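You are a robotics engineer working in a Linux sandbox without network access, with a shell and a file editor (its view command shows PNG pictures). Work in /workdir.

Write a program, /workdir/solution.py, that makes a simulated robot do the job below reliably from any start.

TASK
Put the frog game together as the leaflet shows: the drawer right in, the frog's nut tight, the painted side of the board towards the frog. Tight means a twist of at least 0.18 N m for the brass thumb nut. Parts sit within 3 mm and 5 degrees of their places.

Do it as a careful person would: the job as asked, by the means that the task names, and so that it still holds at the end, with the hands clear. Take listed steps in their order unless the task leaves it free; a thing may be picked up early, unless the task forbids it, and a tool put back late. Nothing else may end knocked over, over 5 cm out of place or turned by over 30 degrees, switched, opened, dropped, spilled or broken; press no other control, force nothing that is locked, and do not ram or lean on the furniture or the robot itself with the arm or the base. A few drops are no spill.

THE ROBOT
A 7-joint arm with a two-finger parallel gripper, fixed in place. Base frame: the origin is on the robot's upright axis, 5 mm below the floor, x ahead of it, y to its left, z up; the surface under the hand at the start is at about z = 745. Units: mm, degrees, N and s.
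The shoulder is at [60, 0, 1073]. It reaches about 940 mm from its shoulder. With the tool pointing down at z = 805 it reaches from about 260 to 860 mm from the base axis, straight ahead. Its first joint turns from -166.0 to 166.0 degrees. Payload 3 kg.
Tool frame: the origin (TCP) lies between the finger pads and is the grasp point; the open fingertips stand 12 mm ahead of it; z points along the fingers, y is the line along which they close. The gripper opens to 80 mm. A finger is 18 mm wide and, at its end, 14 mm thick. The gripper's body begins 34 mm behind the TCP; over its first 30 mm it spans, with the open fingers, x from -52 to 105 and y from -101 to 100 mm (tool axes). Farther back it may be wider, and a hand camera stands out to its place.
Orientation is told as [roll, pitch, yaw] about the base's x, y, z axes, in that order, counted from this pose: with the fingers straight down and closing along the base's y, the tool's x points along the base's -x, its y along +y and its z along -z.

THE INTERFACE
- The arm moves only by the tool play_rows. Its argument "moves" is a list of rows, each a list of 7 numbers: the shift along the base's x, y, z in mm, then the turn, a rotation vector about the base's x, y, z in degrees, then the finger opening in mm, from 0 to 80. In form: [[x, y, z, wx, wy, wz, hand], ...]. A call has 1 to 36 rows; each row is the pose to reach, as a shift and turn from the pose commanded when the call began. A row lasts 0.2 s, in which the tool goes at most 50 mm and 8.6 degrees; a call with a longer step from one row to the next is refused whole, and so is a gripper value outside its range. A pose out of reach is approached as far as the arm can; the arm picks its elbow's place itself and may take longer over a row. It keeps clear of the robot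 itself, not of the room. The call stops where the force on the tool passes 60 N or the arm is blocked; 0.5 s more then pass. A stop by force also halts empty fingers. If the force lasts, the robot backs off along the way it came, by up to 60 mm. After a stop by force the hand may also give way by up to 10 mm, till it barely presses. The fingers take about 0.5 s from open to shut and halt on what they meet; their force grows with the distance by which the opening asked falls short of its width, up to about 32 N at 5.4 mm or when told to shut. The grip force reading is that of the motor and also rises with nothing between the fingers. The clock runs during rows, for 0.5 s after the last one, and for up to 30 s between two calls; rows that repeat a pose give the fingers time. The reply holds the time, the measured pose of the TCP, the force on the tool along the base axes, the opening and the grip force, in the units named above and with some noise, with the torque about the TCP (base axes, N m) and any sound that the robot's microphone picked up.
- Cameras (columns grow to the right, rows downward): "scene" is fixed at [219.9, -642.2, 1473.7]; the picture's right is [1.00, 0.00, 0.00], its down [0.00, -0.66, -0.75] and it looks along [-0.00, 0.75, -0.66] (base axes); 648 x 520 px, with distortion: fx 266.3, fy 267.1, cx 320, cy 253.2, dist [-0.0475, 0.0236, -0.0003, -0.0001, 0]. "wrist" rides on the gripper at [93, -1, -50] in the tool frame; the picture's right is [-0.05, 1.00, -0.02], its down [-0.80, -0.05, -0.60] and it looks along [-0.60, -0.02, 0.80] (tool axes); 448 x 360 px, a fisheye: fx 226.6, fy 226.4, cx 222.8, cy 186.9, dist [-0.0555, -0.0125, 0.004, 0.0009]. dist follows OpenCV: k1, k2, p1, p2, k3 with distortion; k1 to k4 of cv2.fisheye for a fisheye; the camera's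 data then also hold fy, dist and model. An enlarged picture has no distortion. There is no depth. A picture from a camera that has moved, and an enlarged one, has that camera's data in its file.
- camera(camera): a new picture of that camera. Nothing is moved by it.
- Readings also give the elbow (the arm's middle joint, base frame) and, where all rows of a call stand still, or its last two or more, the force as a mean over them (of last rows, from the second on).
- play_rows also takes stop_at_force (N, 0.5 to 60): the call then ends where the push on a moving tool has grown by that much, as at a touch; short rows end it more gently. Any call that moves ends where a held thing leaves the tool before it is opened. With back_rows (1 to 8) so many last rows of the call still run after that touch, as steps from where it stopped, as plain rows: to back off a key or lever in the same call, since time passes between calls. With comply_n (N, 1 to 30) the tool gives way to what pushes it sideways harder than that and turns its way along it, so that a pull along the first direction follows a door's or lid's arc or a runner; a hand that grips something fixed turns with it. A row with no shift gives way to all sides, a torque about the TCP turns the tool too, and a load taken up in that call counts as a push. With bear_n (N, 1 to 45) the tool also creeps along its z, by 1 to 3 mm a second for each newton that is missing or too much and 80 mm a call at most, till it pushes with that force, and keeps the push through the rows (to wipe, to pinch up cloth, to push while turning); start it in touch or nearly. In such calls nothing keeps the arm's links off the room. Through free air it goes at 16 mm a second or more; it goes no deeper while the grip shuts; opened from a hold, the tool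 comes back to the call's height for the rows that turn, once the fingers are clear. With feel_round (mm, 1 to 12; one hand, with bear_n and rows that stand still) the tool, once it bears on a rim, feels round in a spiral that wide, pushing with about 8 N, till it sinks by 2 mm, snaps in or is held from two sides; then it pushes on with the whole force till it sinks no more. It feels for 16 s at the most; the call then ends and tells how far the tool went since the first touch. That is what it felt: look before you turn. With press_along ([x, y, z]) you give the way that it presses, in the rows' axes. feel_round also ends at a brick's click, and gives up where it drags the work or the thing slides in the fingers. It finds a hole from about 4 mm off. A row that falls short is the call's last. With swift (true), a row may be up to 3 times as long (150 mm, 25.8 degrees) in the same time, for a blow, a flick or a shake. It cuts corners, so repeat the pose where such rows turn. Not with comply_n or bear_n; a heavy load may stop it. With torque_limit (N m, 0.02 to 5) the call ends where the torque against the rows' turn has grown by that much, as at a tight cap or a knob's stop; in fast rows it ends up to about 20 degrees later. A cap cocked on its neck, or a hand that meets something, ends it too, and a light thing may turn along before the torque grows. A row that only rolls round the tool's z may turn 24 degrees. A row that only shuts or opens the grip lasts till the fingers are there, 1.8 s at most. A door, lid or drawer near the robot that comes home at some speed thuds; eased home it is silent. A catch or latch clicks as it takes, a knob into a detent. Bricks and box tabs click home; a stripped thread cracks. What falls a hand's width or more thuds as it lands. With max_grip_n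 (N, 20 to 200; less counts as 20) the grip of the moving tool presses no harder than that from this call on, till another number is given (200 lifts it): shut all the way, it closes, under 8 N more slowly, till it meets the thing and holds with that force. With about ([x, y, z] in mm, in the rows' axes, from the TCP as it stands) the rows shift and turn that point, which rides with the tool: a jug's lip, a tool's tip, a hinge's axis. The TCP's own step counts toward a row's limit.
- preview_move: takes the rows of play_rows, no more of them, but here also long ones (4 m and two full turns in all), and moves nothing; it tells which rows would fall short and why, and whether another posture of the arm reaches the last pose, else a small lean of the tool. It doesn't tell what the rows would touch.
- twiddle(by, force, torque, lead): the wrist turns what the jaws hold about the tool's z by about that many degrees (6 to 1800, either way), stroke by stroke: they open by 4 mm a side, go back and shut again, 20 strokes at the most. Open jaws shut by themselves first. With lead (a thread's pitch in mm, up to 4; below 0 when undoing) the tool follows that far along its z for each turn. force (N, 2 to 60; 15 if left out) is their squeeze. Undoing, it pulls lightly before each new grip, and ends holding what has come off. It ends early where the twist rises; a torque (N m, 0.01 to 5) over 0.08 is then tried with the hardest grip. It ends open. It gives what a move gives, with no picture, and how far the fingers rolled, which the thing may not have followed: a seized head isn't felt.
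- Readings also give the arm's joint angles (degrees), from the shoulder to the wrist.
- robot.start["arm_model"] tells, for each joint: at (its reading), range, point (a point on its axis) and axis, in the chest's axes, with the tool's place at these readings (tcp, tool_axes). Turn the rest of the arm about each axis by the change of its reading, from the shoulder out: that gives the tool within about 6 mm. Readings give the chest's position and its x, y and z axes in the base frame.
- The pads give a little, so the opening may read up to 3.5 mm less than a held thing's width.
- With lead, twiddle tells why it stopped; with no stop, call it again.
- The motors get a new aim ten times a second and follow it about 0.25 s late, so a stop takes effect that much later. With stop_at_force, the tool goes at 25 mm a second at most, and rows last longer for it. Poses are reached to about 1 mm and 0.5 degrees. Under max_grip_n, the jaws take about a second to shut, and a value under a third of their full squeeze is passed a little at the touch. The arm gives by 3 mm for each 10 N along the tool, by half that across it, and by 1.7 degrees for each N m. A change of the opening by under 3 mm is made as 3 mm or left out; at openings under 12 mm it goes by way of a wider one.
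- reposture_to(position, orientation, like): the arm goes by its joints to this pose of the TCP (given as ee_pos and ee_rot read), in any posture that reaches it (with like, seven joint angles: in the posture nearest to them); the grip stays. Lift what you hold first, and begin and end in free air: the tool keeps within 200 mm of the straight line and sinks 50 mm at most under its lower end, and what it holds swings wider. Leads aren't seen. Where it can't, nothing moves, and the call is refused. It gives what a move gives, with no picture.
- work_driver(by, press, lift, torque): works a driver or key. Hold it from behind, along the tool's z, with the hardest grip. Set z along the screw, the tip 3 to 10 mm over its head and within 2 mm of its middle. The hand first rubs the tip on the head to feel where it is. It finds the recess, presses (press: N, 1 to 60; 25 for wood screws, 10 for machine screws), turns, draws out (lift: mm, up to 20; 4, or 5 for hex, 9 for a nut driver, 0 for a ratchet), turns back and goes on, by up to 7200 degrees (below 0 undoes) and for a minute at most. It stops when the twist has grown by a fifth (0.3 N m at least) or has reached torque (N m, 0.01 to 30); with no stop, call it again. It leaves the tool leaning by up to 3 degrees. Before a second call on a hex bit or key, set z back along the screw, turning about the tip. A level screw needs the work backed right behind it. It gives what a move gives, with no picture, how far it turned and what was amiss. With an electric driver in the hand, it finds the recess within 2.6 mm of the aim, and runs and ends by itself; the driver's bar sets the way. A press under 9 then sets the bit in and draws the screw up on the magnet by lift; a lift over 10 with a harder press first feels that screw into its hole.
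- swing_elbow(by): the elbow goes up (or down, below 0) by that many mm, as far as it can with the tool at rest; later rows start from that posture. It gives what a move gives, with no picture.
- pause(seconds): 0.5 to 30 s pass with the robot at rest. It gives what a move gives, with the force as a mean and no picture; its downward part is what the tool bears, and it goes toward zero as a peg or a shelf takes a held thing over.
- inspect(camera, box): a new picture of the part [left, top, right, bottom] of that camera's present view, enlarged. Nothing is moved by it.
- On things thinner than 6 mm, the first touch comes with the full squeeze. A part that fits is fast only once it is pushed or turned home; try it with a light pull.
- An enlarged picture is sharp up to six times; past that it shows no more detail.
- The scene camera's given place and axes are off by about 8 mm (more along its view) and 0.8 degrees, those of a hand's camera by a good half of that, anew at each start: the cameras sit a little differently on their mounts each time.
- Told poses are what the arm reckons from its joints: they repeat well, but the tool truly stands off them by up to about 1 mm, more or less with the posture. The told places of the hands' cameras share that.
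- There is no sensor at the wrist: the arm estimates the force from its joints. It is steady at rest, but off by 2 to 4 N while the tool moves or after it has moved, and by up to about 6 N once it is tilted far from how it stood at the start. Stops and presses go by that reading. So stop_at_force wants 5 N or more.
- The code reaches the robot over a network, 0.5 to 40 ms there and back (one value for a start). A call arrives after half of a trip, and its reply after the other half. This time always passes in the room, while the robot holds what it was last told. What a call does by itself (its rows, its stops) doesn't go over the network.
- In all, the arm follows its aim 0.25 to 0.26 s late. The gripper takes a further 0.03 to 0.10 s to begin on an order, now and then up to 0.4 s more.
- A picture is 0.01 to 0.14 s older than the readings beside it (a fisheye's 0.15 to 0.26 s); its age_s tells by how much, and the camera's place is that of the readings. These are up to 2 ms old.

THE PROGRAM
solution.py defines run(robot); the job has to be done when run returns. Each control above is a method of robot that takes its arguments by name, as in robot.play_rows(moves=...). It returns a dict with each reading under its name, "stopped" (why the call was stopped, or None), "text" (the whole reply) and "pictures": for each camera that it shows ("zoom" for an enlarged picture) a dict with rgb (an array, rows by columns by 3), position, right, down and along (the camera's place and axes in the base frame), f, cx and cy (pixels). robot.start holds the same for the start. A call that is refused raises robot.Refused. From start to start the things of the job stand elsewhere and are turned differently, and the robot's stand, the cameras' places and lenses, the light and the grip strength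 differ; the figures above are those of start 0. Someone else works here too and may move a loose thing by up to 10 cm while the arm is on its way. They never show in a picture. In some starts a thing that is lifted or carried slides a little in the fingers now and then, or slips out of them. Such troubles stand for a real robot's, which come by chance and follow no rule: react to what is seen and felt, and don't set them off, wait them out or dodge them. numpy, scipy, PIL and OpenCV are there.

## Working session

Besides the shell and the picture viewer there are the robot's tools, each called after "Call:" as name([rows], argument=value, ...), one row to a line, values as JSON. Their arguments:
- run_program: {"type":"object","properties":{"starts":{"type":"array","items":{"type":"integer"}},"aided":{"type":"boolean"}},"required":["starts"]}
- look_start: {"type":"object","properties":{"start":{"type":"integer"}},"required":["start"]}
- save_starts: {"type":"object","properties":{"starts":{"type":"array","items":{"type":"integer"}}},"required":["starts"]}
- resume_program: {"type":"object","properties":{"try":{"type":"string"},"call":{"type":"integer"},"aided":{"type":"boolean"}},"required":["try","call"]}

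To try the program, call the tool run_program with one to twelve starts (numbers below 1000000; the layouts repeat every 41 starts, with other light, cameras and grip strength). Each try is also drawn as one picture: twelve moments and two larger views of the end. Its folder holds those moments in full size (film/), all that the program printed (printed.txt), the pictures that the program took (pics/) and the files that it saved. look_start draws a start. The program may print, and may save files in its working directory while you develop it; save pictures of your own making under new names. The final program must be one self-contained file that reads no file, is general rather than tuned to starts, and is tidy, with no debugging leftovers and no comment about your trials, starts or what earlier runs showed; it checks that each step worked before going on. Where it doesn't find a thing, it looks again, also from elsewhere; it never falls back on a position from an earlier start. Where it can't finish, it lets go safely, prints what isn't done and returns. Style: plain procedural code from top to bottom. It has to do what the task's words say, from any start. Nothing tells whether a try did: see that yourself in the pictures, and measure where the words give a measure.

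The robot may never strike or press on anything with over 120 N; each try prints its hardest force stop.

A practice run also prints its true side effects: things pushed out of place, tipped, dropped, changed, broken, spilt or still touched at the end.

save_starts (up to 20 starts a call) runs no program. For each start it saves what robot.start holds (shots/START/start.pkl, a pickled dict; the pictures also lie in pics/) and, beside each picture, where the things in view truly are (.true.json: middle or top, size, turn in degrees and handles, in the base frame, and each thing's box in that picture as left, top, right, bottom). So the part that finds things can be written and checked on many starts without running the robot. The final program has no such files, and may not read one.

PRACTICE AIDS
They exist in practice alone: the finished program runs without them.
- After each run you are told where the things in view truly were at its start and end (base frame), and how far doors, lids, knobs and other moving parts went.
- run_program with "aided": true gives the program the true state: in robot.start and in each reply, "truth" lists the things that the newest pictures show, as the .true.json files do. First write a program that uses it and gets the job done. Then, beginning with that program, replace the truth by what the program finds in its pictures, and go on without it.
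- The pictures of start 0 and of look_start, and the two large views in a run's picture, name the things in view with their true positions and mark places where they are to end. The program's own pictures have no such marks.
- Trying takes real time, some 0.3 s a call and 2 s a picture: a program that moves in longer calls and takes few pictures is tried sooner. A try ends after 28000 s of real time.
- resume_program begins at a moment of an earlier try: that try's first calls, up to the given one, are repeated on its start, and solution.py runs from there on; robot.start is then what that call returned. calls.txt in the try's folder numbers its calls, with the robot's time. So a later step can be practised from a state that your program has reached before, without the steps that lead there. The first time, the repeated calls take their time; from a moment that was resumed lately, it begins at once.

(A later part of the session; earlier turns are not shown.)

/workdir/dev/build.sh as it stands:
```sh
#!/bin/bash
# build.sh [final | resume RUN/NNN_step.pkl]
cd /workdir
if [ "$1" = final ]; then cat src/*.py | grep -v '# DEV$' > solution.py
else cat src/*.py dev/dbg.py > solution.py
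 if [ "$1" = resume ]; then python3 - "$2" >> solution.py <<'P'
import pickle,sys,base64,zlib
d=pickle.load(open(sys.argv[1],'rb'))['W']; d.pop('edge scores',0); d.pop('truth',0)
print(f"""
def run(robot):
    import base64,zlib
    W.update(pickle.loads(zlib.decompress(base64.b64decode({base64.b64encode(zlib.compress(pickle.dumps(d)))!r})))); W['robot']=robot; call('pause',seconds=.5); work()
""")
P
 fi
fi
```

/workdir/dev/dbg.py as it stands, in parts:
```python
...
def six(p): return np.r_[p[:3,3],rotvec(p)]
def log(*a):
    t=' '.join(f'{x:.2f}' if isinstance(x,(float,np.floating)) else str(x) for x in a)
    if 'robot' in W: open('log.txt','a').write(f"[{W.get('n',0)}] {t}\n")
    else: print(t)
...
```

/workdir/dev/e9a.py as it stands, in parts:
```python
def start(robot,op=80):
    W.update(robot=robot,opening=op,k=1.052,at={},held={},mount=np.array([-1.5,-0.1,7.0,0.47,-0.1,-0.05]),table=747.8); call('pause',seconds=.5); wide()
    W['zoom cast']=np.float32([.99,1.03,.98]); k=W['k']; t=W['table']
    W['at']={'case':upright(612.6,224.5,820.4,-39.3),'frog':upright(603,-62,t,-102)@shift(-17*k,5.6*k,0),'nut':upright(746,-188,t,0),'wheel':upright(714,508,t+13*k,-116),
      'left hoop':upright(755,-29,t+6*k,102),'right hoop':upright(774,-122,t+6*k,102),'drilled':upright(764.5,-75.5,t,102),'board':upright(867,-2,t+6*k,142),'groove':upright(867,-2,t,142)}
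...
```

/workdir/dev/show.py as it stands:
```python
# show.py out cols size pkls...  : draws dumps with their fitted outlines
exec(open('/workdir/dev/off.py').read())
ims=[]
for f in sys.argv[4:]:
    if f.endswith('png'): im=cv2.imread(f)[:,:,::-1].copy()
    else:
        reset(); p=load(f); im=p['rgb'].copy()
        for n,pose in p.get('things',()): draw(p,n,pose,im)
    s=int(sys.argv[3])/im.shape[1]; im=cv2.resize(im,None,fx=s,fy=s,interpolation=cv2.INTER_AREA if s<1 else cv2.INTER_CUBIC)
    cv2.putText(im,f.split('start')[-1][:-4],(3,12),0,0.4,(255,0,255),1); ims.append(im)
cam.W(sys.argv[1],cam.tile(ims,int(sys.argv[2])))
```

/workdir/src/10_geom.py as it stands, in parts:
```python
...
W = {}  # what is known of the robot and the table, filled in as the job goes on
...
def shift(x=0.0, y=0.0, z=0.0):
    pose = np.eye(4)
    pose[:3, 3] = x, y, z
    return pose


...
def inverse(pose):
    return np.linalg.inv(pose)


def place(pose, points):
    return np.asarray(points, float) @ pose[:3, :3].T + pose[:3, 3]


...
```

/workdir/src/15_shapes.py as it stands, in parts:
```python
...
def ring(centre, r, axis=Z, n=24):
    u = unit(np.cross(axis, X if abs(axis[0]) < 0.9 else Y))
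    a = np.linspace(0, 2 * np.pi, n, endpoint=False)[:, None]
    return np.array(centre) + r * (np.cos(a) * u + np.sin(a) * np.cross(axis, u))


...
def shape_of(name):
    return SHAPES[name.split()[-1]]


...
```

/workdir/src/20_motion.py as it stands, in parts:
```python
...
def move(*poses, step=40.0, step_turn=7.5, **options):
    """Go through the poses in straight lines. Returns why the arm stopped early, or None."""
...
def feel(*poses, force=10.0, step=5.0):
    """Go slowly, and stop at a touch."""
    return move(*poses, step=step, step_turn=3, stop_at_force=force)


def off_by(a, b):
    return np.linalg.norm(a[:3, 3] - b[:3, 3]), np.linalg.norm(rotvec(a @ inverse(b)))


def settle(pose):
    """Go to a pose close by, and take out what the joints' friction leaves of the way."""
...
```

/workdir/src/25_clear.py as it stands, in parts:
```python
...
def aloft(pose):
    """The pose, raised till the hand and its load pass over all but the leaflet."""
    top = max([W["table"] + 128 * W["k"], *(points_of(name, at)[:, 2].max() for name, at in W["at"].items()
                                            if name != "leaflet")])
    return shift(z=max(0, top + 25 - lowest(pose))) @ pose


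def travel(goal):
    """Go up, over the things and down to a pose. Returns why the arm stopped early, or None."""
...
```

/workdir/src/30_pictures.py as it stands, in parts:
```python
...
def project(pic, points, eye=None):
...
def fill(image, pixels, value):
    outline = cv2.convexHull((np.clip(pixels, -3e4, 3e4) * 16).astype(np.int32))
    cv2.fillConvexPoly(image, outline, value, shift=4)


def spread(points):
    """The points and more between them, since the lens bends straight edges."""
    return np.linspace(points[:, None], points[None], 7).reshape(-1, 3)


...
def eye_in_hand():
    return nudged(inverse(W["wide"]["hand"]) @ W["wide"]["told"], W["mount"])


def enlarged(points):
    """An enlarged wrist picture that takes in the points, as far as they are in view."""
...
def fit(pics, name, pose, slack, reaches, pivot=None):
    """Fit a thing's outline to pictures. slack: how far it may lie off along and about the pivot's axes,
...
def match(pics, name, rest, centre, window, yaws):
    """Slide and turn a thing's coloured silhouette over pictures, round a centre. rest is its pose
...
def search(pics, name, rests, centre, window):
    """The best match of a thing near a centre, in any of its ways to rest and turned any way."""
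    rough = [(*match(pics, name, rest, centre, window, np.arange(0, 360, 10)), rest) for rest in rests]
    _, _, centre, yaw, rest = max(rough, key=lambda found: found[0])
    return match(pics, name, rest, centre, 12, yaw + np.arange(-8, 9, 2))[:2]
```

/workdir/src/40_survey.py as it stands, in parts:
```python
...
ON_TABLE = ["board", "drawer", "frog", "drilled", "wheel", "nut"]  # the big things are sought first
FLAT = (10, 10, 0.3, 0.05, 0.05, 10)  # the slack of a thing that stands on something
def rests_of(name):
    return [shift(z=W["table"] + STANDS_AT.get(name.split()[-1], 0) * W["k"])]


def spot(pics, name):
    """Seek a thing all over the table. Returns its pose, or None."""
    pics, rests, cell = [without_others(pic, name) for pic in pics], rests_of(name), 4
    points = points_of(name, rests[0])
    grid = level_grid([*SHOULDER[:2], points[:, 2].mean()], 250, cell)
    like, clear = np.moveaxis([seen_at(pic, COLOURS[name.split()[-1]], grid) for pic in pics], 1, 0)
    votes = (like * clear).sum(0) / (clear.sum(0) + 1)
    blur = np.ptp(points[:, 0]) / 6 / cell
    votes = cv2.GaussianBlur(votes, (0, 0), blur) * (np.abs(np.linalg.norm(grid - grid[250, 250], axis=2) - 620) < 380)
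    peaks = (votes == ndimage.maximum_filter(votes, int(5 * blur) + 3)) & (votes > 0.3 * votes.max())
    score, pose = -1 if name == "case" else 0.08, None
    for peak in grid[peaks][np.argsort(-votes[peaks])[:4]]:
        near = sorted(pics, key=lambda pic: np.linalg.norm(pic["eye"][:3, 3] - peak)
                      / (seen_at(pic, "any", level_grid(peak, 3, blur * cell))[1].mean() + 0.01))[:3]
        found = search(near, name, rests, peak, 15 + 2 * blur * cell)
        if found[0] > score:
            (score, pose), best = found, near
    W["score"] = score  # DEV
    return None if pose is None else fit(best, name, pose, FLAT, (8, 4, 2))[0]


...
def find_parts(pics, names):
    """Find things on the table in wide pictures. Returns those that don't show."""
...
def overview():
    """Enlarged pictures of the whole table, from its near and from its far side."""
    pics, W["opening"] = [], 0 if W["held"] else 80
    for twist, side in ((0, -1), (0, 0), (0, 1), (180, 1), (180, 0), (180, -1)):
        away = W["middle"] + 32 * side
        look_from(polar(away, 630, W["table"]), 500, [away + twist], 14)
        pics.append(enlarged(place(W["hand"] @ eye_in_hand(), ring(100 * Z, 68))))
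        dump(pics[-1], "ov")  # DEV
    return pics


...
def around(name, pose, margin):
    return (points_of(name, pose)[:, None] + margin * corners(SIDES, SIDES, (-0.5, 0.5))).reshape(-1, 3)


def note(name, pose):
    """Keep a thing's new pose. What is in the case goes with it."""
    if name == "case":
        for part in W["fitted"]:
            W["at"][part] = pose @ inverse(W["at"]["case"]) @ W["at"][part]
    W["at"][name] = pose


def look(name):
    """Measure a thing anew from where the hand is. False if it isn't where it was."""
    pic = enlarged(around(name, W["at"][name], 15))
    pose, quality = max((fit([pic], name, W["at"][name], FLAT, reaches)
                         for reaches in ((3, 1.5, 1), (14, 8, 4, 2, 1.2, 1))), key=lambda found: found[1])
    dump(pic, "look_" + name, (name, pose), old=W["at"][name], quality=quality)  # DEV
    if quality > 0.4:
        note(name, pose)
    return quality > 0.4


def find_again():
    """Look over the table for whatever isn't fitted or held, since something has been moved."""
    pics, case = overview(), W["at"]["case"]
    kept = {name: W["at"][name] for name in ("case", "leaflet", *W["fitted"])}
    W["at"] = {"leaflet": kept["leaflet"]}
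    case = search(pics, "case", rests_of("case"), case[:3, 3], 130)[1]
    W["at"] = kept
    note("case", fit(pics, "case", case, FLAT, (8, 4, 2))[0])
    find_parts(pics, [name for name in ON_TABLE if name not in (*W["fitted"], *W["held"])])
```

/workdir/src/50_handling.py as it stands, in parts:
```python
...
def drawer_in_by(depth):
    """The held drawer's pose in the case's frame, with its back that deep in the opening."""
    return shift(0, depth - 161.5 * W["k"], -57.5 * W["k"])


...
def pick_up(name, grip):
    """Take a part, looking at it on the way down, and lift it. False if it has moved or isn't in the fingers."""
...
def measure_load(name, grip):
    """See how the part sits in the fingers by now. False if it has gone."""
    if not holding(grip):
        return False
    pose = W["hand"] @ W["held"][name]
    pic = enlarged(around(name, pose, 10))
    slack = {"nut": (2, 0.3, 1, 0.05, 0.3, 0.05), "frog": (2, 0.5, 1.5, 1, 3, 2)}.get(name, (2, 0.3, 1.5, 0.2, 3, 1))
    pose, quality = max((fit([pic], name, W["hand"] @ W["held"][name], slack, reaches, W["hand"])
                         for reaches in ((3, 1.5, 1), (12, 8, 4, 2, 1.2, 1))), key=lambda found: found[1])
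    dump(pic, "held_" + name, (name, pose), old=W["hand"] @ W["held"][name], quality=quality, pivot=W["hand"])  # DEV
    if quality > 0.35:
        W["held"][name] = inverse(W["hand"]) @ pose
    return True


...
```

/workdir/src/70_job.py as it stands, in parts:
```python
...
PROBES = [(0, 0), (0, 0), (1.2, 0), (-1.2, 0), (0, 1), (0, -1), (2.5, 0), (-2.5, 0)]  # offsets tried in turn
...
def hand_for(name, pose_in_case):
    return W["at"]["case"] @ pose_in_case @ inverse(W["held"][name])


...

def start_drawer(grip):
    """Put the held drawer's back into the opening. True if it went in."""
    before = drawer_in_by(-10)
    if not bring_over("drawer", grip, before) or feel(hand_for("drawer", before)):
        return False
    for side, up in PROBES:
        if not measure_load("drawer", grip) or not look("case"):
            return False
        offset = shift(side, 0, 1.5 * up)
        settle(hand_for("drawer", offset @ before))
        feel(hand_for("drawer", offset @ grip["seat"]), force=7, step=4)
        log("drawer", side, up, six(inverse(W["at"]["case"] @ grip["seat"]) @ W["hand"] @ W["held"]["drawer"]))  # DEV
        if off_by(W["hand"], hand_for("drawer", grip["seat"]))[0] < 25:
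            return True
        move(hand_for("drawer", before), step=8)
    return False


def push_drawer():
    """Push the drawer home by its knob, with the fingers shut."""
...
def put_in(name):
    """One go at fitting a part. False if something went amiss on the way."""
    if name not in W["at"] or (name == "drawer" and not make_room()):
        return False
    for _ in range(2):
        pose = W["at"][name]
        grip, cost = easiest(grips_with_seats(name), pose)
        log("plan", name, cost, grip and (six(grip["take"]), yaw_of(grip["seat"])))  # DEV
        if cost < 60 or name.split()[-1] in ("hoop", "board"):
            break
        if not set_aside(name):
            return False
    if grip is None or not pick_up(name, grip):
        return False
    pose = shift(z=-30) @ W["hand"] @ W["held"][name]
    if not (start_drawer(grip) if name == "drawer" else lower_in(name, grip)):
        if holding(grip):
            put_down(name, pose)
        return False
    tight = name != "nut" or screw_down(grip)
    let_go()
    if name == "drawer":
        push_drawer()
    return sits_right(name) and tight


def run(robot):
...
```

View /tmp/a.png

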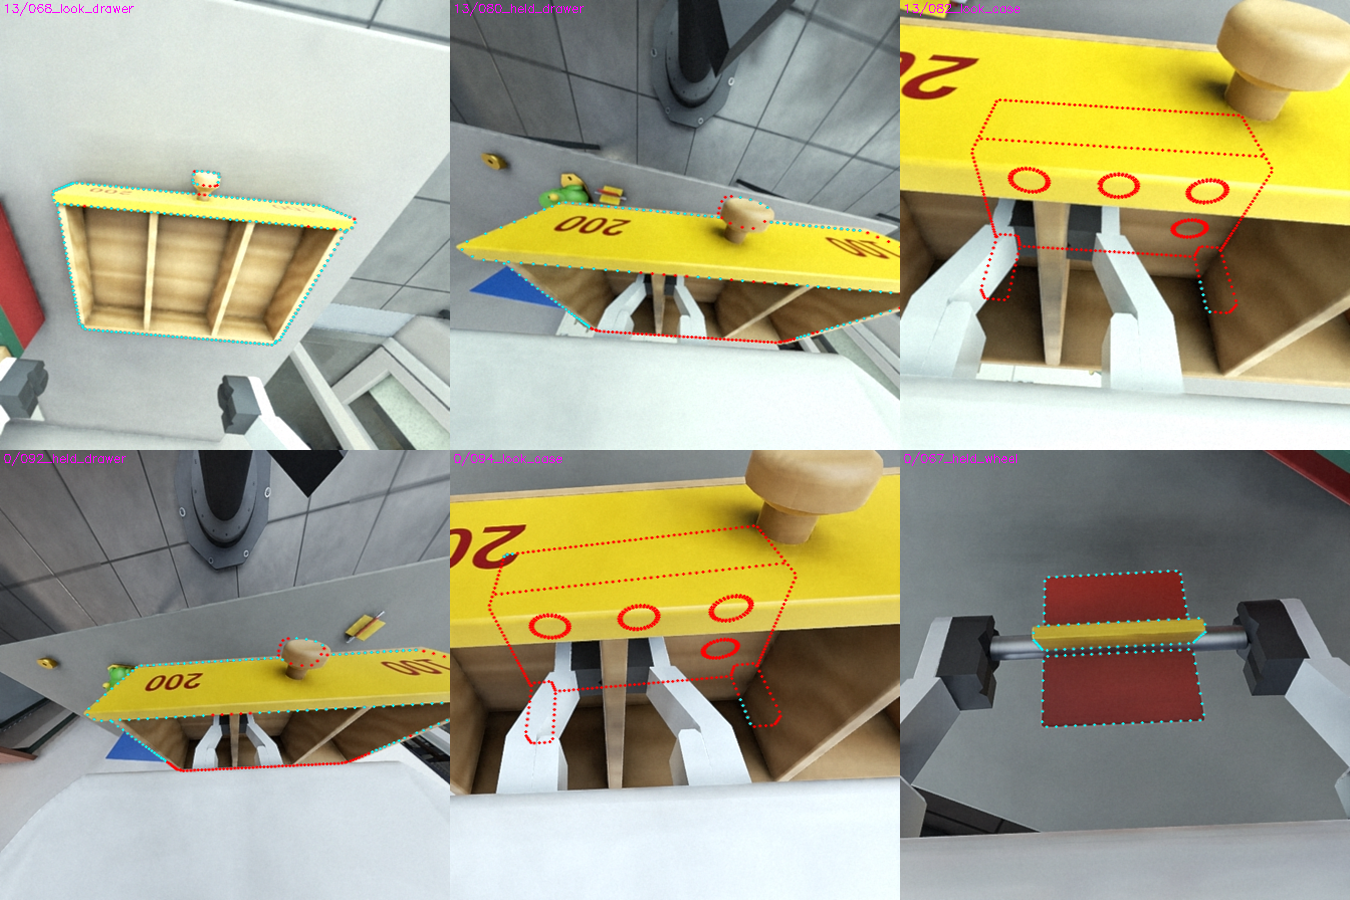

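```bash
cd /workdir && python3 - <<'P'
import re
def sub(f,a,b):
    s=open(f).read(); assert s.count(a)==1,(f,a,s.count(a)); open(f,'w').write(s.replace(a,b))
open('dev/ed.py','w').write('''def sub(f,a,b):
    import glob
    f=glob.glob('/workdir/src/%s*'%f)[0] if '/' not in f else f
    s=open(f).read(); assert s.count(a)==1,(f,a,s.count(a)); open(f,'w').write(s.replace(a,b))
def func(f,name,new):
    import glob,re
    f=glob.glob('/workdir/src/%s*'%f)[0]
    s=open(f).read(); m=re.search(r'^def %s\\(.*?(?=\\n\\n\\n|\\Z)'%name,s,re.S|re.M); assert m,name
    open(f,'w').write(s[:m.start()]+new.strip('\\n')+(s[m.end():] or '\\n') if new else s[:m.start()]+s[m.end()+3:])
''')
exec(open('dev/ed.py').read())
func('30','without_others','''
def without(pic, things):
    """The picture with these things blanked out."""
    clear = np.ones_like(pic["clear"])
    for name, pose in things.items():
        for _, points, _ in shape_of(name)[:1 if name == "leaflet" else None]:
            fill(clear, project(pic, place(pose, spread(points) * W["k"])), 0)
    return dict(pic, clear=pic["clear"] * cv2.erode(clear, np.ones((3, 3))))


def without_load(pic):
    return without(pic, {name: pic["hand"] @ held for name, held in W["held"].items()})


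def without_others(pic, name):
    return without(pic, {other: pose for other, pose in W["at"].items() if other != name})
''')
sub('40','''    pic = enlarged(around(name, W["at"][name], 15))
''','''    pic = without_load(enlarged(around(name, W["at"][name], 15)))
''')
sub('40','''        pics.append(enlarged(place(W["hand"] @ eye_in_hand(), ring(100 * Z, 68))))
''','''        pics.append(without_load(enlarged(place(W["hand"] @ eye_in_hand(), ring(100 * Z, 68)))))
''')
func('40','find_again','''
def find_again():
    """Look over the table for whatever isn't fitted or held, since something has been moved."""
    pics = overview()
    case = search(pics, "case", rests_of("case"), W["at"]["case"][:3, 3], 130)[1]
    case, quality = fit(pics, "case", case, FLAT, (8, 4, 2))
    log("again", six(inverse(W["at"]["case"]) @ case), quality)  # DEV
    if quality > 0.4:
        note("case", case)
    W["at"] = {name: W["at"][name] for name in ("case", "leaflet", *W["fitted"])}
    find_parts(pics, [name for name in ON_TABLE if name not in (*W["fitted"], *W["held"])])
''')
sub('50','''    slack = {"nut": (2, 0.3, 1, 0.05, 0.3, 0.05), "frog": (2, 0.5, 1.5, 1, 3, 2)}.get(name, (2, 0.3, 1.5, 0.2, 3, 1))
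''','''    flat_sided = (2, 0.05, 1.5, 0.02, 3, 0.02)
    slack = {"nut": (2, 0.3, 1, 0.05, 0.3, 0.05), "frog": (2, 0.5, 1.5, 1, 3, 2), "drawer": flat_sided,
             "board": flat_sided}.get(name, (2, 0.3, 1.5, 0.2, 3, 1))
''')
func('70','start_drawer','''
def start_drawer(grip):
    """Put the held drawer's back into the opening. True if it went in."""
    before = drawer_in_by(-10)
    if (travel(aloft(hand_for("drawer", before))) or not measure_load("drawer", grip)
            or feel(hand_for("drawer", before))):
        return False
    for side, up in PROBES[1:6]:
        if not measure_load("drawer", grip):
            return False
        offset = shift(side, 0, 1.5 * up)
        settle(hand_for("drawer", offset @ before))
        feel(hand_for("drawer", offset @ grip["seat"]), force=7, step=4)
        log("drawer", side, up, six(inverse(W["at"]["case"] @ grip["seat"]) @ W["hand"] @ W["held"]["drawer"]))  # DEV
        if off_by(W["hand"], hand_for("drawer", grip["seat"]))[0] < 25:
            return True
        move(hand_for("drawer", before), step=8)
    return False
''')
sub('70','''    if grip is None or not pick_up(name, grip):
        return False
''','''    if grip is None:
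        return False
    if name == "drawer":  # once it is held, it hides the case from the camera
        if travel(aloft(W["at"]["case"] @ grip["seat"] @ grip["hold"])) or not look("case"):
            return False
    if not pick_up(name, grip):
        return False
''')
P
dev/build.sh; sed -n 50,56p runs/019_start13/calls.txt | cut -c1-150
```

```text
50 72.7 s play_rows
51 73.7 s pause
52 73.7 s inspect
53 94.0 s play_rows
54 95.0 s pause
55 95.0 s inspect
56 96.4 s play_rows
```

Call:
run_program(starts=[13,0,1,5])

```text
start 13: the program ran to its end; ended at 707 s after 365 calls; force stops 0; side effects: none; picture: runs/020_start13/film.png
truly, at the start (base frame, mm): frog game case middle [473.0, 491.0, 811.0], turned 29.0 degrees; scoring drawer middle [171.0, 703.0, 771.0], turned -43.0 degrees; green frog middle [522.0, 218.0, 779.0], turned 56.0 degrees; paddle wheel middle [439.0, 251.0, 762.0], turned -47.0 degrees; painted back board middle [766.0, 317.0, 818.0], turned 118.0 degrees; brass hoop middle [607.0, 337.0, 788.0], turned 118.0 degrees; brass hoop middle [652.0, 252.0, 788.0], turned 118.0 degrees; brass thumb nut middle [575.0, 81.0, 755.0], turned -6.0 degrees
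truly, at the end (base frame, mm): frog game case middle [448.0, 525.0, 811.0], turned -40.0 degrees; scoring drawer middle [438.0, 514.0, 781.0], turned -40.0 degrees; green frog middle [472.0, 526.0, 852.0], turned -41.0 degrees; paddle wheel middle [417.0, 488.0, 850.0], turned -41.0 degrees; painted back board middle [495.0, 579.0, 885.0], turned -40.0 degrees; brass hoop middle [482.0, 433.0, 844.0], turned 140.0 degrees; brass hoop middle [352.0, 543.0, 844.0], turned -41.0 degrees; brass thumb nut middle [512.0, 498.0, 833.0], turned 73.0 degrees; leaflet middle [750.0, 623.0, 888.0], turned -46.0 degrees; drilled block middle [629.0, 296.0, 757.0], turned -62.0 degrees

start 0: the program ran to its end; ended at 937 s after 504 calls; force stops 0; side effects: none; picture: runs/020_start0/film.png
truly, at the start (base frame, mm): frog game case middle [574.0, 318.0, 808.0], turned -62.0 degrees; scoring drawer middle [323.0, 625.0, 769.0], turned 159.0 degrees; green frog middle [604.0, -6.0, 776.0], turned 107.0 degrees; paddle wheel middle [471.0, 194.0, 759.0], turned -27.0 degrees; painted back board middle [835.0, 96.0, 815.0], turned 99.0 degrees; brass hoop middle [665.0, 83.0, 786.0], turned 137.0 degrees; brass hoop middle [736.0, 18.0, 786.0], turned 137.0 degrees; brass thumb nut middle [641.0, -191.0, 752.0], turned 133.0 degrees; drilled block middle [700.0, 50.0, 754.0], turned -43.0 degrees; grooved block middle [835.0, 96.0, 759.0], turned -81.0 degrees
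truly, at the end (base frame, mm): frog game case middle [592.0, 330.0, 808.0], turned -63.0 degrees; scoring drawer middle [579.0, 323.0, 778.0], turned -63.0 degrees; green frog middle [615.0, 322.0, 850.0], turned -63.0 degrees; paddle wheel middle [550.0, 308.0, 848.0], turned -62.0 degrees; painted back board middle [656.0, 362.0, 882.0], turned -63.0 degrees; brass hoop middle [589.0, 232.0, 841.0], turned 117.0 degrees; brass hoop middle [510.0, 384.0, 841.0], turned 117.0 degrees; brass thumb nut middle [641.0, 281.0, 832.0], turned 162.0 degrees; leaflet middle [754.0, 500.0, 887.0], turned -55.0 degrees

start 1: the program ran to its end; ended at 798 s after 345 calls; force stops 0; side effects: none; picture: runs/020_start1/film.png
truly, at the start (base frame, mm): frog game case middle [606.0, 215.0, 810.0], turned -39.0 degrees; scoring drawer middle [369.0, 476.0, 771.0], turned -147.0 degrees; green frog middle [650.0, -142.0, 778.0], turned -111.0 degrees; paddle wheel middle [714.0, 508.0, 761.0], turned -116.0 degrees; painted back board middle [867.0, -2.0, 817.0], turned 142.0 degrees; brass hoop middle [755.0, -29.0, 788.0], turned 102.0 degrees; brass hoop middle [774.0, -122.0, 788.0], turned 102.0 degrees; brass thumb nut middle [746.0, -188.0, 755.0], turned 3.0 degrees
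truly, at the end (base frame, mm): frog game case middle [607.0, 217.0, 810.0], turned -40.0 degrees; scoring drawer middle [597.0, 206.0, 780.0], turned -40.0 degrees; green frog middle [631.0, 219.0, 851.0], turned -40.0 degrees; paddle wheel middle [714.0, 508.0, 761.0], turned -116.0 degrees; painted back board middle [867.0, -2.0, 817.0], turned 142.0 degrees; brass hoop middle [755.0, -29.0, 788.0], turned 102.0 degrees; brass hoop middle [774.0, -122.0, 788.0], turned 102.0 degrees; brass thumb nut middle [670.0, 191.0, 833.0], turned -26.0 degrees; drilled block middle [764.0, -75.0, 757.0], turned -78.0 degrees; grooved block middle [867.0, -2.0, 761.0], turned -38.0 degrees
Not done: wheel, first hoop, second hoop, board,

start 5: the program ran to its end; ended at 858 s after 415 calls; force stops 0; side effects: none; picture: runs/020_start5/film.png
truly, at the start (base frame, mm): frog game case middle [559.0, 473.0, 790.0], turned -43.0 degrees; scoring drawer middle [343.0, 659.0, 753.0], turned 57.0 degrees; green frog middle [703.0, 241.0, 760.0], turned 139.0 degrees; paddle wheel middle [360.0, 371.0, 744.0], turned -124.0 degrees; painted back board middle [795.0, 330.0, 797.0], turned 110.0 degrees; brass hoop middle [589.0, 198.0, 769.0], turned 94.0 degrees; brass hoop middle [595.0, 109.0, 769.0], turned 94.0 degrees; brass thumb nut middle [661.0, 33.0, 738.0], turned -117.0 degrees
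truly, at the end (base frame, mm): frog game case middle [565.0, 457.0, 790.0], turned -137.0 degrees; scoring drawer middle [556.0, 468.0, 762.0], turned -137.0 degrees; green frog middle [563.0, 435.0, 829.0], turned -138.0 degrees; paddle wheel middle [534.0, 490.0, 827.0], turned -137.0 degrees; painted back board middle [609.0, 407.0, 860.0], turned -137.0 degrees; brass hoop middle [475.0, 437.0, 821.0], turned -137.0 degrees; brass hoop middle [593.0, 545.0, 821.0], turned -137.0 degrees; brass thumb nut middle [533.0, 401.0, 811.0], turned -107.0 degrees; leaflet middle [722.0, 658.0, 855.0], turned -48.0 degrees
```

```bash
cd /workdir && cat > dev/lg.sh <<'E'
#!/bin/bash
sed 's/stopped in row/row/; s/the force on the tool changed by as much as was asked.*\[\] /TOUCH /; s/np.float64//g; s/  */ /g; s/\[ /[/g' /workdir/runs/$1/log.txt
E
chmod +x dev/lg.sh; dev/lg.sh 020_start13 | cut -c1-170
```

```text
[52] [1.78 2.6 8.88 0.04 0.11 -0.41] 1.06 748.21 0.26 0.19 0.77 0.70 0.85 [(0.66), (0.6)] 0.68 0.87
[52] room 33.56 0.46 8290.55
[52] slide 15 0.00
[55] 055_look_case [-0.21 -0.31 -0.29 0.01 0. -0.02] 0.93
[58] in holes 40.44
[59] slid None 40.82 [3.3 -3.4 1.2] [-0.09 -0.41 0.32]
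[65] 065_look_case [-1.41 -0.4 -0.22 0.01 -0. -0.05] 0.94
[65] room 2.88 2.88 2.88
[65] plan drawer 2.31 (array([-39.69, -15. , 29.39, 0. , 0. , 90. ]), (0.0))
[68] 068_look_case [0.47 0.44 -0.08 0.01 -0. 0.19] 0.93
[71] 071_look_drawer [-0.27 0.02 -0.56 -0.03 0.01 -0.04] 0.93
[74] 074_look_drawer [0.63 0.11 0.05 -0. -0. 0.04] 0.87
[78] grip drawer 6.40 6.35 [-0.05 0.19 -0.41 0.12 -0.16 -0.07]
[82] 082_held_drawer [-0.49 -0. -0.66 0.01 0.84 -0. ] 0.72
[85] 085_held_drawer [0.27 -0. 0.43 0. -0.34 -0. ] 0.69
[90] drawer 0 0 [0.62 0.19 0.06 -0.07 0.21 -0.04]
[96] 096_look_case [0.25 -0.06 0.33 -0. -0.03 0.07] 0.79
[98] pushed [1.05 -107.02 -38.85 15.58 -15.48 89.2 ] -110.55 [-2. -2.3 -2.2]
[102] 102_look_case [0.08 5.52 -0.2 -0. 0. -0.1 ] 0.86
[104] 104_look_knob [-0.93 1.37 0.03 -0. 0. 0.07] 0.92
[104] sits drawer True 1.66 0.07
[104] plan frog 1.22 (array([0. , -13.76, 43.22, 0. , 0. , 90. ]), (0.0))
[107] 107_look_frog [-0.17 -0.15 -0.22 -0. 0. 0.17] 0.66
[110] 110_look_frog [0.24 0.22 -0.32 -0.01 0.01 -0.16] 0.81
[117] grip frog 41.60 41.28 [-0.17 0.26 -0.46 -0.19 0.11 0.16]
[121] 121_held_frog [1.46 -0.1 0.14 0.01 1. 0.41] 0.94
[123] 123_look_case [-0.3 -0.01 0.02 -0. -0. 0.06] 0.98
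[127] 127_held_frog [-0.09 -0.06 0.05 -0.1 0.47 0.23] 0.91
[129] 129_look_case [0.3 -0.05 -0.07 -0.01 -0. -0.01] 0.98
[134] play_rows row 12: TOUCH [451.4 530.1 864.9] [-0.3 -0.2 0.3] gap 41.60 j 42.50 26.50
[134] lowered frog (0, 0) [-0.59 0.14 0.42 0.02 0.04 0.08]
[140] 140_look_case [-0.2 0.12 0.05 -0. 0. -0.02] 0.99
[142] 142_look_frog [0.02 0.75 -0.22 -0. 0. -0.28] 0.65
[142] sits frog True 1.08 0.11
[142] plan nut 13.05 (array([0. , 0. , 18.82, 0. , 0. , 75. ]), (165.0))
[145] 145_look_nut [-0.15 0.63 -0.03 0. 0. -0.54] 0.96
[148] 148_look_nut [0.01 -0.1 -0.04 -0. 0. -2.29] 1.00
[153] grip nut 24.80 25.40 [0.18 -0.34 0.02 -0.2 -0. -0.17]
[157] 157_held_nut [0.59 -0.08 -0.25 -0. -0.04 -0. ] 0.55
[159] 159_look_case [-0.4 -0.11 -0.26 0.03 -0.01 -0.11] 0.80
[163] 163_held_nut [-0.81 -0.17 0.52 -0. -0.04 -0. ] 0.41
[165] 165_look_case [-0.06 0.37 -0.11 0.05 0. -0.04] 0.77
[170] play_rows row 7: TOUCH [511.5 498.5 849.9] [-1.1 -0.8 1.2] gap 24.80 j 56.50 -122.80
[170] lowered nut (0, 0) [-0.46 0.2 6.37 0.31 0.13 -0.07]
[211] twiddle the twist at the wrist rose to the torque asked for [] [511.6 498.1 844.4] [-0.2 0. 1. ] gap 39.20 j 34.80 -111.80
[211] tight 20
[217] 217_look_case [1.03 -0.3 0.32 -0.01 0.01 -0.04] 0.98
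[219] 219_look_nut [0.25 -0.59 -0. 0. -0. 1.32] 0.50
[219] sits nut True 0.64 1.32
[219] plan wheel 1.74 (array([0., 0., 6., 0., 0., 90.]), (0.0))
[222] 222_look_wheel [-0.5 -0.02 -0.12 -0. 0. -0.02] 1.00
[225] 225_look_wheel [0.27 -0.14 -0.15 0. 0. -0.01] 0.86
[231] grip wheel 64.60 65.62 [0.22 0.07 0.14 -0.1 0. 0.14]
[235] 235_held_wheel [0.4 -0.35 -0.27 -0.04 0.02 0.12] 0.86
[237] 237_look_case [0.34 -0.17 0. -0.01 0. 0.01] 0.97
[241] 241_held_wheel [0.27 0.24 0.14 -0.01 -0.18 0.12] 0.81
[243] 243_look_case [-0.07 0.13 -0.05 -0. 0. 0.01] 0.96
[248] play_rows row 13: TOUCH [417.2 488.3 856.2] [-0.5 -1.4 0.8] gap 64.60 j 20.10 14.60
[248] lowered wheel (0, 0) [-0.29 0.85 -0.36 0.11 0.16 -0.23]
[254] 254_look_case [0.1 0.07 0.15 -0.01 0. -0.06] 0.89
[256] 256_look_wheel [-0.91 -0.28 -0.1 0. -0. -0.08] 0.72
[256] sits wheel True 0.82 0.48
[256] plan first hoop 6.85 (array([0. , 0. , 40.58, 0. , 0. , -90. ]), (0.0))
[259] 259_look_first_hoop [0.18 -0.63 0.02 0. 0. -0.07] 0.73
[262] 262_look_first_hoop [-0.15 0.27 -0. -0. -0. -0.06] 0.75
[267] grip first hoop 56.00 57.15 [-0.77 -0.12 0.09 -0.3 -0. -0.1 ]
[271] 271_held_first_hoop [-0.11 -0.02 0.1 -0.06 -1.44 -0.53] 0.77
[273] 273_look_case [-0.57 -0.36 0.04 0.03 -0.02 0.03] 0.89
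[277] 277_held_first_hoop [-0.05 0.1 0.29 0.04 0.08 -0.07] 0.67
[279] 279_look_case [-0.13 0.21 -0.05 -0. -0. 0.09] 0.76
[284] play_rows row 10: TOUCH [351.5 542.4 850.2] [-1.3 -0.2 -1.7] gap 55.80 j 43.70 -143.20
[284] lowered first hoop (0, 0) [-0.03 -0.12 1.8 0.18 -0.23 0.07]
[290] 290_look_case [0.48 -0.15 0.1 -0.02 -0.01 -0.12] 0.91
[292] 292_look_first_hoop [-0.21 0.26 -0.07 0. -0. -0.53] 0.76
[292] sits first hoop True 1.67 0.48
[292] plan second hoop 6.03 (array([0. , 0. , 40.58, 0. , 0. , -90. ]), (180.0))
[295] 295_look_second_hoop [1.11 -0.36 -0.07 -0. -0. -0.11] 0.69
[298] 298_look_second_hoop [0.05 -0.27 0.07 -0. 0. -0.47] 0.79
[305] grip second hoop 56.00 57.15 [-0.08 0.02 0.07 -0.3 -0.2 -0.22]
[309] 309_held_second_hoop [-0.09 0.12 -0.04 -0.03 -0.02 0.07] 0.79
[311] 311_look_case [-0.12 0.25 0. -0.01 0.01 0.03] 0.88
[315] 315_held_second_hoop [-0.74 -0.2 0.24 -0.07 0.23 -0.37] 0.74
[317] 317_look_case [0.25 -0.14 -0. -0.02 -0. 0.04] 0.82
[322] play_rows row 10: TOUCH [482.3 433.7 850.3] [-1.1 -0.4 0.9] gap 55.80 j 18.20 5.10
[322] lowered second hoop (0, 0) [0.05 0.35 1.43 0.02 -0.05 0.03]
[328] 328_look_case [-0.03 0.13 -0.02 -0.01 0.01 -0.05] 0.91
[330] 330_look_second_hoop [-0.23 -0.25 -0.1 -0. 0. 0.22] 0.78
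[330] sits second hoop True 1.35 0.25
[330] plan board 2.69 (array([47.63, 0. , 115.01, 0. , 0. , 180. ]), (0.0))
[333] 333_look_board [-0.01 -0.14 0.01 0. 0. -0.14] 1.00
[340] grip board 8.40 8.47 [0.01 -0.34 0.14 0.13 0.1 0.21]
[344] 344_held_board [0.69 0.01 -1.25 -0. 0.09 -0. ] 0.87
[346] 346_look_case [-0.32 -0.36 -0.13 0.01 0. -0.06] 0.86
[350] 350_held_board [0.29 0. -0.53 -0. 0.02 -0. ] 0.86
[352] 352_look_case [0.03 0.03 -0.15 0.01 -0. 0.01] 0.82
[357] play_rows row 27: TOUCH [531.1 547. 935.8] [-1.2 1.4 -0.5] gap 8.40 j 31.10 -78.30
[357] lowered board (0, 0) [0. 0.32 -1.79 0.27 0.03 0.03]
[363] 363_look_case [0.39 0.27 0.23 0. 0. 0.03] 0.73
[365] 365_look_board [1.06 1.05 0.34 -0. 0. -0.08] 0.83
[365] sits board True 2.28 0.28
```

View /workdir/runs/020_start13/film.png

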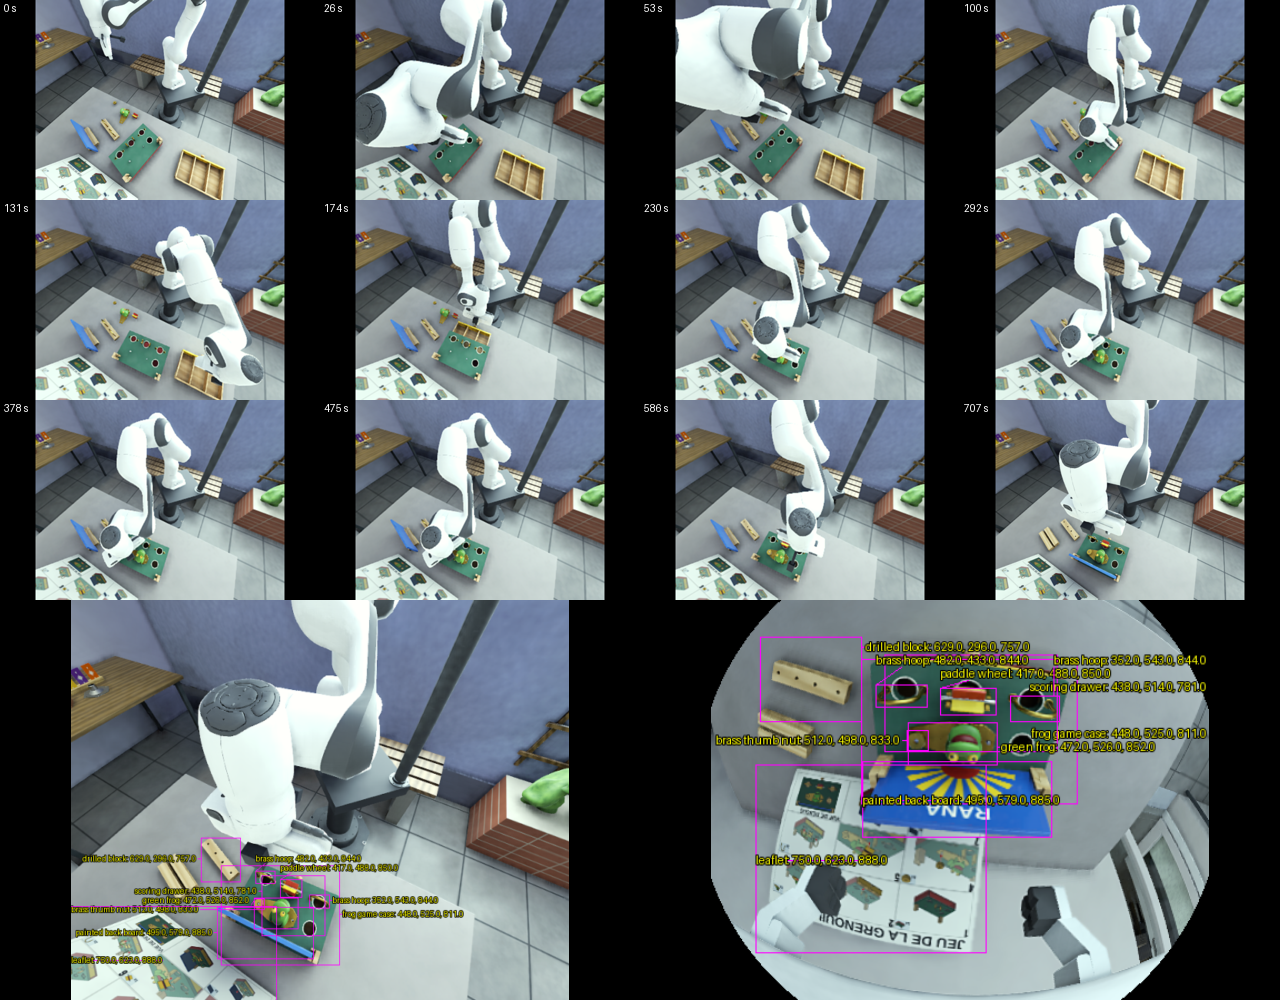

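```bash
cd /workdir && cat > dev/lg.py <<'E'
#!/usr/bin/env python3
# lg.py [-a] run... : the unusual lines of the logs
import sys,re,glob,numpy as np
al='-a' in sys.argv
for r in [d for a in sys.argv[1:] if a[0]!='-' for d in sorted(glob.glob('/workdir/runs/'+a))]:
    print('==',r.split('/')[-1]); sits=[]
    for l in open(r+'/log.txt'):
        l=l.rstrip().replace('stopped in row','row').replace('np.float64','').replace('array','')
        l=re.sub(r'the force on the tool changed by as much as was asked.*?\[\] ','TOUCH ',l); l=re.sub(' +',' ',l).replace('[ ','[').replace(' ]',']').replace(' ,',',')
        l=re.sub(r'(\d\.\d)\d+(?=[ \],].*\])',r'\1',l)
        if not al:
            m=re.match(r'\[\d+\] \d+_(look|held)_(\S+) \[(.*)\] (\S+)',l)
            if m:
                v=np.abs(np.array(m[3].split(),float))
                if v[:3].max()<2 and v[3:5].max()<2 and (v[5]<1.5 or m[2]=='nut') and float(m[4])>0.5: continue
            if re.match(r'\[\d+\] (grip|in holes|slid None|twiddle the twist|tight)',l) and 'BAD' not in l: continue
            if 'TOUCH' in l: last=l; pend=True; sits.append(l); continue
            m=re.match(r'\[\d+\] plan (\D+) (\S+) ',l)
            if m and float(m[2])<25: continue
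            m=re.match(r'\[\d+\] (lowered|drawer) (.*?)\(?0,? 0\)? \[(.*)\]',l)
            if l.split()[1] in('lowered','drawer') and sits: sits.pop()
            if m:
                v=np.abs(np.array(m[3].split(),float))
                if v[:2].max()<1.3 and v[2]<(7.5 if 'nut' in l else 2.2): continue
            m=re.match(r'\[\d+\] sits (.*) True (\S+) (\S+)',l)
            if m and float(m[2])<2 and (float(m[3])<2 or m[1]=='nut'): continue
        for s in sits: print(s[:150])
        sits=[]; print(l[:170])
E
chmod +x dev/lg.py; dev/lg.py 020_start0 020_start1 020_start5
```

```text
== 020_start0
[52] [-2.5 -0.2 -0.6 -0.2 0.1 0.3] 1.0 745.2 0.5 0.2 0.7 0.7 0.8 [(0.83), (0.81)] 0.77 0.62
[52] room 25.61 25.61 25.61
[52] aside wheel [262.5 432.7 759.0 0. 0. 0.]
[75] room 0.68 0.68 0.68
[104] drawer 0 0 [0.0 -69.9 -0.3 -0.0 0.0 -0.06]
[110] drawer 1.2 0 [2.2 -65.5 -0.1 0.0 -0. -0.07]
[117] drawer -1.2 0 [-0.6 -61.7 -0.0 0.1 0.0 0.04]
[123] drawer 0 1 [0.2 -58.3 1.5 0.0 -0.0 0.24]
[129] drawer 0 -1 [-0.5 -0.1 -1.2 -0.1 -0.0 0.24]
[135] 135_look_case [-1.3 12.7 0.1 0.0 0.0 0.38] 0.78
[136] play_rows row 29: TOUCH [400. 223.7 788.8] [-4.7 -3.1 10.] gap 0.00 j 148.80 31.30
[141] sits drawer True 100.03 0.87
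[141] AMISS drawer
[162] again [0.0 0.5 -0.7 0.0 -0.0 -0.09] 0.86
[162] room 2351.00 2351.00 2351.00
[168] 168_look_drawer [-0.9 0.5 0.1 -0. -0. 0.08] 0.41
[171] 171_look_drawer [-0.4 -0.2 0.2 -0.0 -0. 0.07] 0.44
[179] 179_held_drawer [-0.0 0. -1.0 0. 1.2 0.] 0.04
[182] 182_held_drawer [1.4 -0. 1.8 -0. -0.1 -0.] 0.45
[184] drawer 0 0 [-0.0 -71.8 -0.7 -0.4 0.2 -0.09]
[187] 187_held_drawer [-2.6 0. -1.5 -0. 4.8 0.] 0.57
[192] drawer 1.2 0 [1.5 -62.8 0.1 -0.2 -0.3 -0.03]
[200] drawer -1.2 0 [-1.3 0.2 -0.3 0.1 -0.1 0.02]
[206] 206_look_case [-1.8 4.0 0.0 -0. 0.0 -1.] 0.77
[208] pushed [0.1 -107.7 -39.3 15.6 -15.5 89.1] -111.3 [-8.2 -2.9 -2.2]
[212] 212_look_case [0.6 5.3 -0.0 0. -0. -0.14] 0.94
[236] 236_held_frog [2.4 -0.2 -0.4 -0.1 2.2 -0.46] 0.77
[250] 250_look_frog [0.3 1.1 -0.0 -0. 0. 0.29] 0.47
[250] sits frog True 2.05 0.57
[380] 380_held_first_hoop [0.1 0.2 -0.4 0.2 0.3 1.66] 0.87
[391] lowered first hoop (0, 0) [0.2 0.2 10.7 -0.1 -0.0 -0.49]
[399] lowered first hoop (0, 0) [0.1 0.3 9.4 -0.1 0.5 -0.79]
[407] lowered first hoop (1.2, 0) [-0.1 -1.0 12.8 -0.1 -0.0 0.13]
[417] lowered first hoop (-1.2, 0) [0.2 0.1 10.3 -0.0 -0.0 -0.01]
[426] lowered first hoop (0, 1) [0.8 0.0 1.4 0.1 -0.0 -0.2]
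[457] 457_held_second_hoop [-0.1 -0.3 0.0 -0.1 2. -0.69] 0.75
== 020_start1
[52] [-0.8 -0.6 7.7 0.3 -0.3 -0.0] 1.0 748.3 0.5 0.2 0.7 0.6 0.8 [(0.75), (0.71)] 0.59 0.60
[52] room 0.00 0.00 0.00
[52] plan drawer inf None
[52] aside drawer [357.4 406.3 748.3 0. 0. 120.]
[70] play_rows row 8: TOUCH [390. 379.1 776.6] [-0.4 -0.9 -0.2] gap 6.40 j -0.50 18.20
[90] 090_held_drawer [-2.5 0. -2.1 0. -3.4 -0.] 0.06
[91] play_rows row 30: TOUCH [452.2 91. 796.7] [-1. -1.2 -2.9] gap 6.10 j 3.40 -86.70
[93] play_rows row 30: TOUCH [389.4 379.9 797.3] [-1. -1.2 -0.6] gap 6.10 j 2.30 -165.10
[96] AMISS drawer
[117] again [-0.6 -0.0 0.0 0. -0.0 -0.12] 0.90
[117] room 0.31 0.31 0.31
[148] pushed [0.0 -107.6 -38.7 15.4 -15.4 88.9] -109.6 [-6.9 -7.7 -1.6]
[152] 152_look_case [-0.6 4.0 -0.2 -0. 0.0 -0.02] 0.96
[261] plan wheel inf None
[261] aside wheel None
[261] AMISS wheel
[282] again [-0.7 0.1 0.2 -0.0 -0.0 -0.07] 0.88
[282] plan wheel inf None
[282] aside wheel None
[282] AMISS wheel
[303] again [0.0 -0. -0.0 0. 0.0 -0.] 0.88
[303] plan wheel inf None
[303] aside wheel None
[303] AMISS wheel
[324] again [-0.0 0.0 -0.2 0.0 -0. -0.03] 0.87
[324] plan wheel inf None
[324] aside wheel None
[324] AMISS wheel
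[345] again [0.0 -0.0 0.1 0.0 0.0 0.03] 0.88
== 020_start5
[64] [-2.1 2.1 11.2 -0.3 -0.0 0.0] 1.0 730.6 0.5 0.2 0.8 0.7 0.8 [(0.51), (0.4)] 0.62 0.86
[64] room 38.61 3.45 483.37
[64] slide 20 180.00
[78] room 3.39 3.39 3.39
[87] 087_look_drawer [0. 2.2 0. -0. -0. 0.04] 0.10
[87] AMISS drawer
[108] again [-0.3 0.6 0.0 -0.0 0. 0.01] 0.93
[108] room 3.49 3.49 3.49
[141] pushed [0.0 -100.9 -36.8 10.8 10.8 -89.3] -104.9 [-1.9 3.3 0.5]
[146] 146_look_case [-0.3 5.1 -0.3 0. 0. -0.27] 0.94
[175] lowered frog (0, 0) [0.0 0.4 14.9 0.2 -0.4 0.14]
[314] 314_look_first_hoop [0.9 -0.7 -0.0 -0. -0. 0.16] 0.49
[350] 350_look_second_hoop [0.0 -0.6 -0.0 0. 0. -0.87] 0.46
[370] 370_held_second_hoop [0.1 -0.0 -0. -0.0 2.1 -0.2] 0.73
[397] 397_held_board [0.2 -0. 0.6 0. 0.3 -0.] 0.48
[403] 403_held_board [-0.0 0.0 0.2 0. 0.0 -0.01] 0.49
[415] sits board True 2.01 0.37
```

```bash
cd /workdir && dev/lg.py -a 020_start0 | sed -n '10,32p;85,112p'; python3 dev/show.py /tmp/a.png 3 450 runs/020_start1/090_held_drawer.pkl runs/020_start5/087_look_drawer.pkl runs/020_start0/179_held_drawer.pkl runs/020_start0/386_held_first_hoop.pkl runs/020_start0/388_look_case.pkl runs/020_start5/397_held_board.pkl
```

```text
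[75] plan drawer 2.7 (([40.0, -15., 29.7, 0., 0., 90.]), (0.0))
[78] 078_look_case [-0.2 0.0 0.1 0.0 -0. 0.01] 0.92
[81] 081_look_drawer [0.3 -0.0 -0.7 -0.0 -0.0 0.05] 0.95
[84] 084_look_drawer [-0.1 0.4 0.1 -0.0 0.0 0.02] 0.88
[91] grip drawer 6.4 6.4 [0.2 -0.1 -0.2 -0.0 -0.0 -0.34]
[96] 096_held_drawer [0.6 -0. -0.4 -0. 1.1 0.] 0.78
[99] 099_held_drawer [-0.3 -0. -0.3 -0. 0.6 0.] 0.73
[104] play_rows row 5: TOUCH [429.2 193.7 788.] [0.3 -1.3 -2.6] gap 6.40 j 22.40 23.90
[104] drawer 0 0 [0.0 -69.9 -0.3 -0.0 0.0 -0.06]
[107] 107_held_drawer [-0.1 0. -0.0 0. -0.7 0.] 0.72
[110] play_rows row 6: TOUCH [434.1 193.9 788.3] [0.3 0.7 -2.3] gap 6.40 j 23.10 22.60
[110] drawer 1.2 0 [2.2 -65.5 -0.1 0.0 -0. -0.07]
[113] 113_held_drawer [0.0 -0. -0.0 -0. -0.7 0.] 0.76
[117] play_rows row 7: TOUCH [436.1 198.2 788.4] [0.9 -0.2 -2.2] gap 6.40 j 23.90 21.80
[117] drawer -1.2 0 [-0.6 -61.7 -0.0 0.1 0.0 0.04]
[120] 120_held_drawer [-0.0 -0. 0.1 -0. -0.7 -0.] 0.79
[123] play_rows row 8: TOUCH [439.7 199.1 790.] [-1.8 -0.1 -2.7] gap 6.40 j 24.80 20.20
[123] drawer 0 1 [0.2 -58.3 1.5 0.0 -0.0 0.24]
[126] 126_held_drawer [-0.0 -0. -0.2 -0. 0.0 0.] 0.79
[129] drawer 0 -1 [-0.5 -0.1 -1.2 -0.1 -0.0 0.24]
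[135] 135_look_case [-1.3 12.7 0.1 0.0 0.0 0.38] 0.78
[136] play_rows row 29: TOUCH [400. 223.7 788.8] [-4.7 -3.1 10.] gap 0.00 j 148.80 31.30
[139] 139_look_case [1.1 -0.6 -0.0 0. -0. -0.13] 0.86
[327] plan wheel 1.9 (([0., 0., 6., 0., 0., 90.]), (0.0))
[330] 330_look_wheel [-0.9 0.8 -0.1 -0. 0. 0.05] 1.00
[333] 333_look_wheel [0.1 0. -0.0 0. -0. -0.01] 1.00
[340] grip wheel 65.2 66.1 [0.5 -0.1 -0.3 0.3 0. -0.15]
[344] 344_held_wheel [0.0 -0. -1.2 0.0 -0.6 -0.4] 0.81
[346] 346_look_case [-0.1 0.4 0.3 -0. 0. 0.02] 0.97
[350] 350_held_wheel [0.0 -0.0 0.0 0.0 0.0 -0.02] 0.73
[352] 352_look_case [0.1 -0.4 -0.0 -0. 0. 0.02] 0.93
[355] play_rows row 13: TOUCH [549.8 307.2 855.9] [0.4 0.3 1.4] gap 65.20 j 13.80 11.30
[355] lowered wheel (0, 0) [-0.3 0.4 -0.2 -0.2 -0.1 0.19]
[361] 361_look_case [-0.0 0.5 -0.0 -0. -0. -0.04] 0.89
[363] 363_look_wheel [-0.5 0.6 0.0 -0. -0. 0.19] 0.67
[363] sits wheel True 0.66 0.53
[363] plan first hoop 7.0 (([0., 0., 41.1, 0., 0., -90.]), (180.0))
[366] 366_look_first_hoop [0.7 0.2 0.0 0. -0. 0.] 0.78
[369] 369_look_first_hoop [-0.0 -0.2 0.4 0. 0. -0.52] 0.74
[376] grip first hoop 56.6 57.6 [-0.1 0.5 -0.1 -0.2 0.1 -0.13]
[380] 380_held_first_hoop [0.1 0.2 -0.4 0.2 0.3 1.66] 0.87
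[382] 382_look_case [-0.1 0. 0.0 -0. -0. -0.02] 0.90
[386] 386_held_first_hoop [-0.0 -0.0 0.0 0.0 0.9 0.67] 0.84
[388] 388_look_case [0.1 -0.0 -0.0 0. 0.0 -0.02] 0.90
[391] play_rows row 6: TOUCH [511.4 383.2 858.3] [0.9 0.5 1.5] gap 56.30 j 14.10 24.30
[391] lowered first hoop (0, 0) [0.2 0.2 10.7 -0.1 -0.0 -0.49]
[394] 394_held_first_hoop [-0.3 -0.3 0.3 -0.0 0.5 0.32] 0.81
[396] 396_look_case [0.0 -0.0 0.2 -0. -0. -0.] 0.89
[399] play_rows row 7: TOUCH [511.4 383.7 857.] [0.1 0.4 1.1] gap 56.30 j 13.50 25.60
[399] lowered first hoop (0, 0) [0.1 0.3 9.4 -0.1 0.5 -0.79]
[402] 402_held_first_hoop [0.3 0.2 -0.1 -0.0 1.1 0.25] 0.77
```

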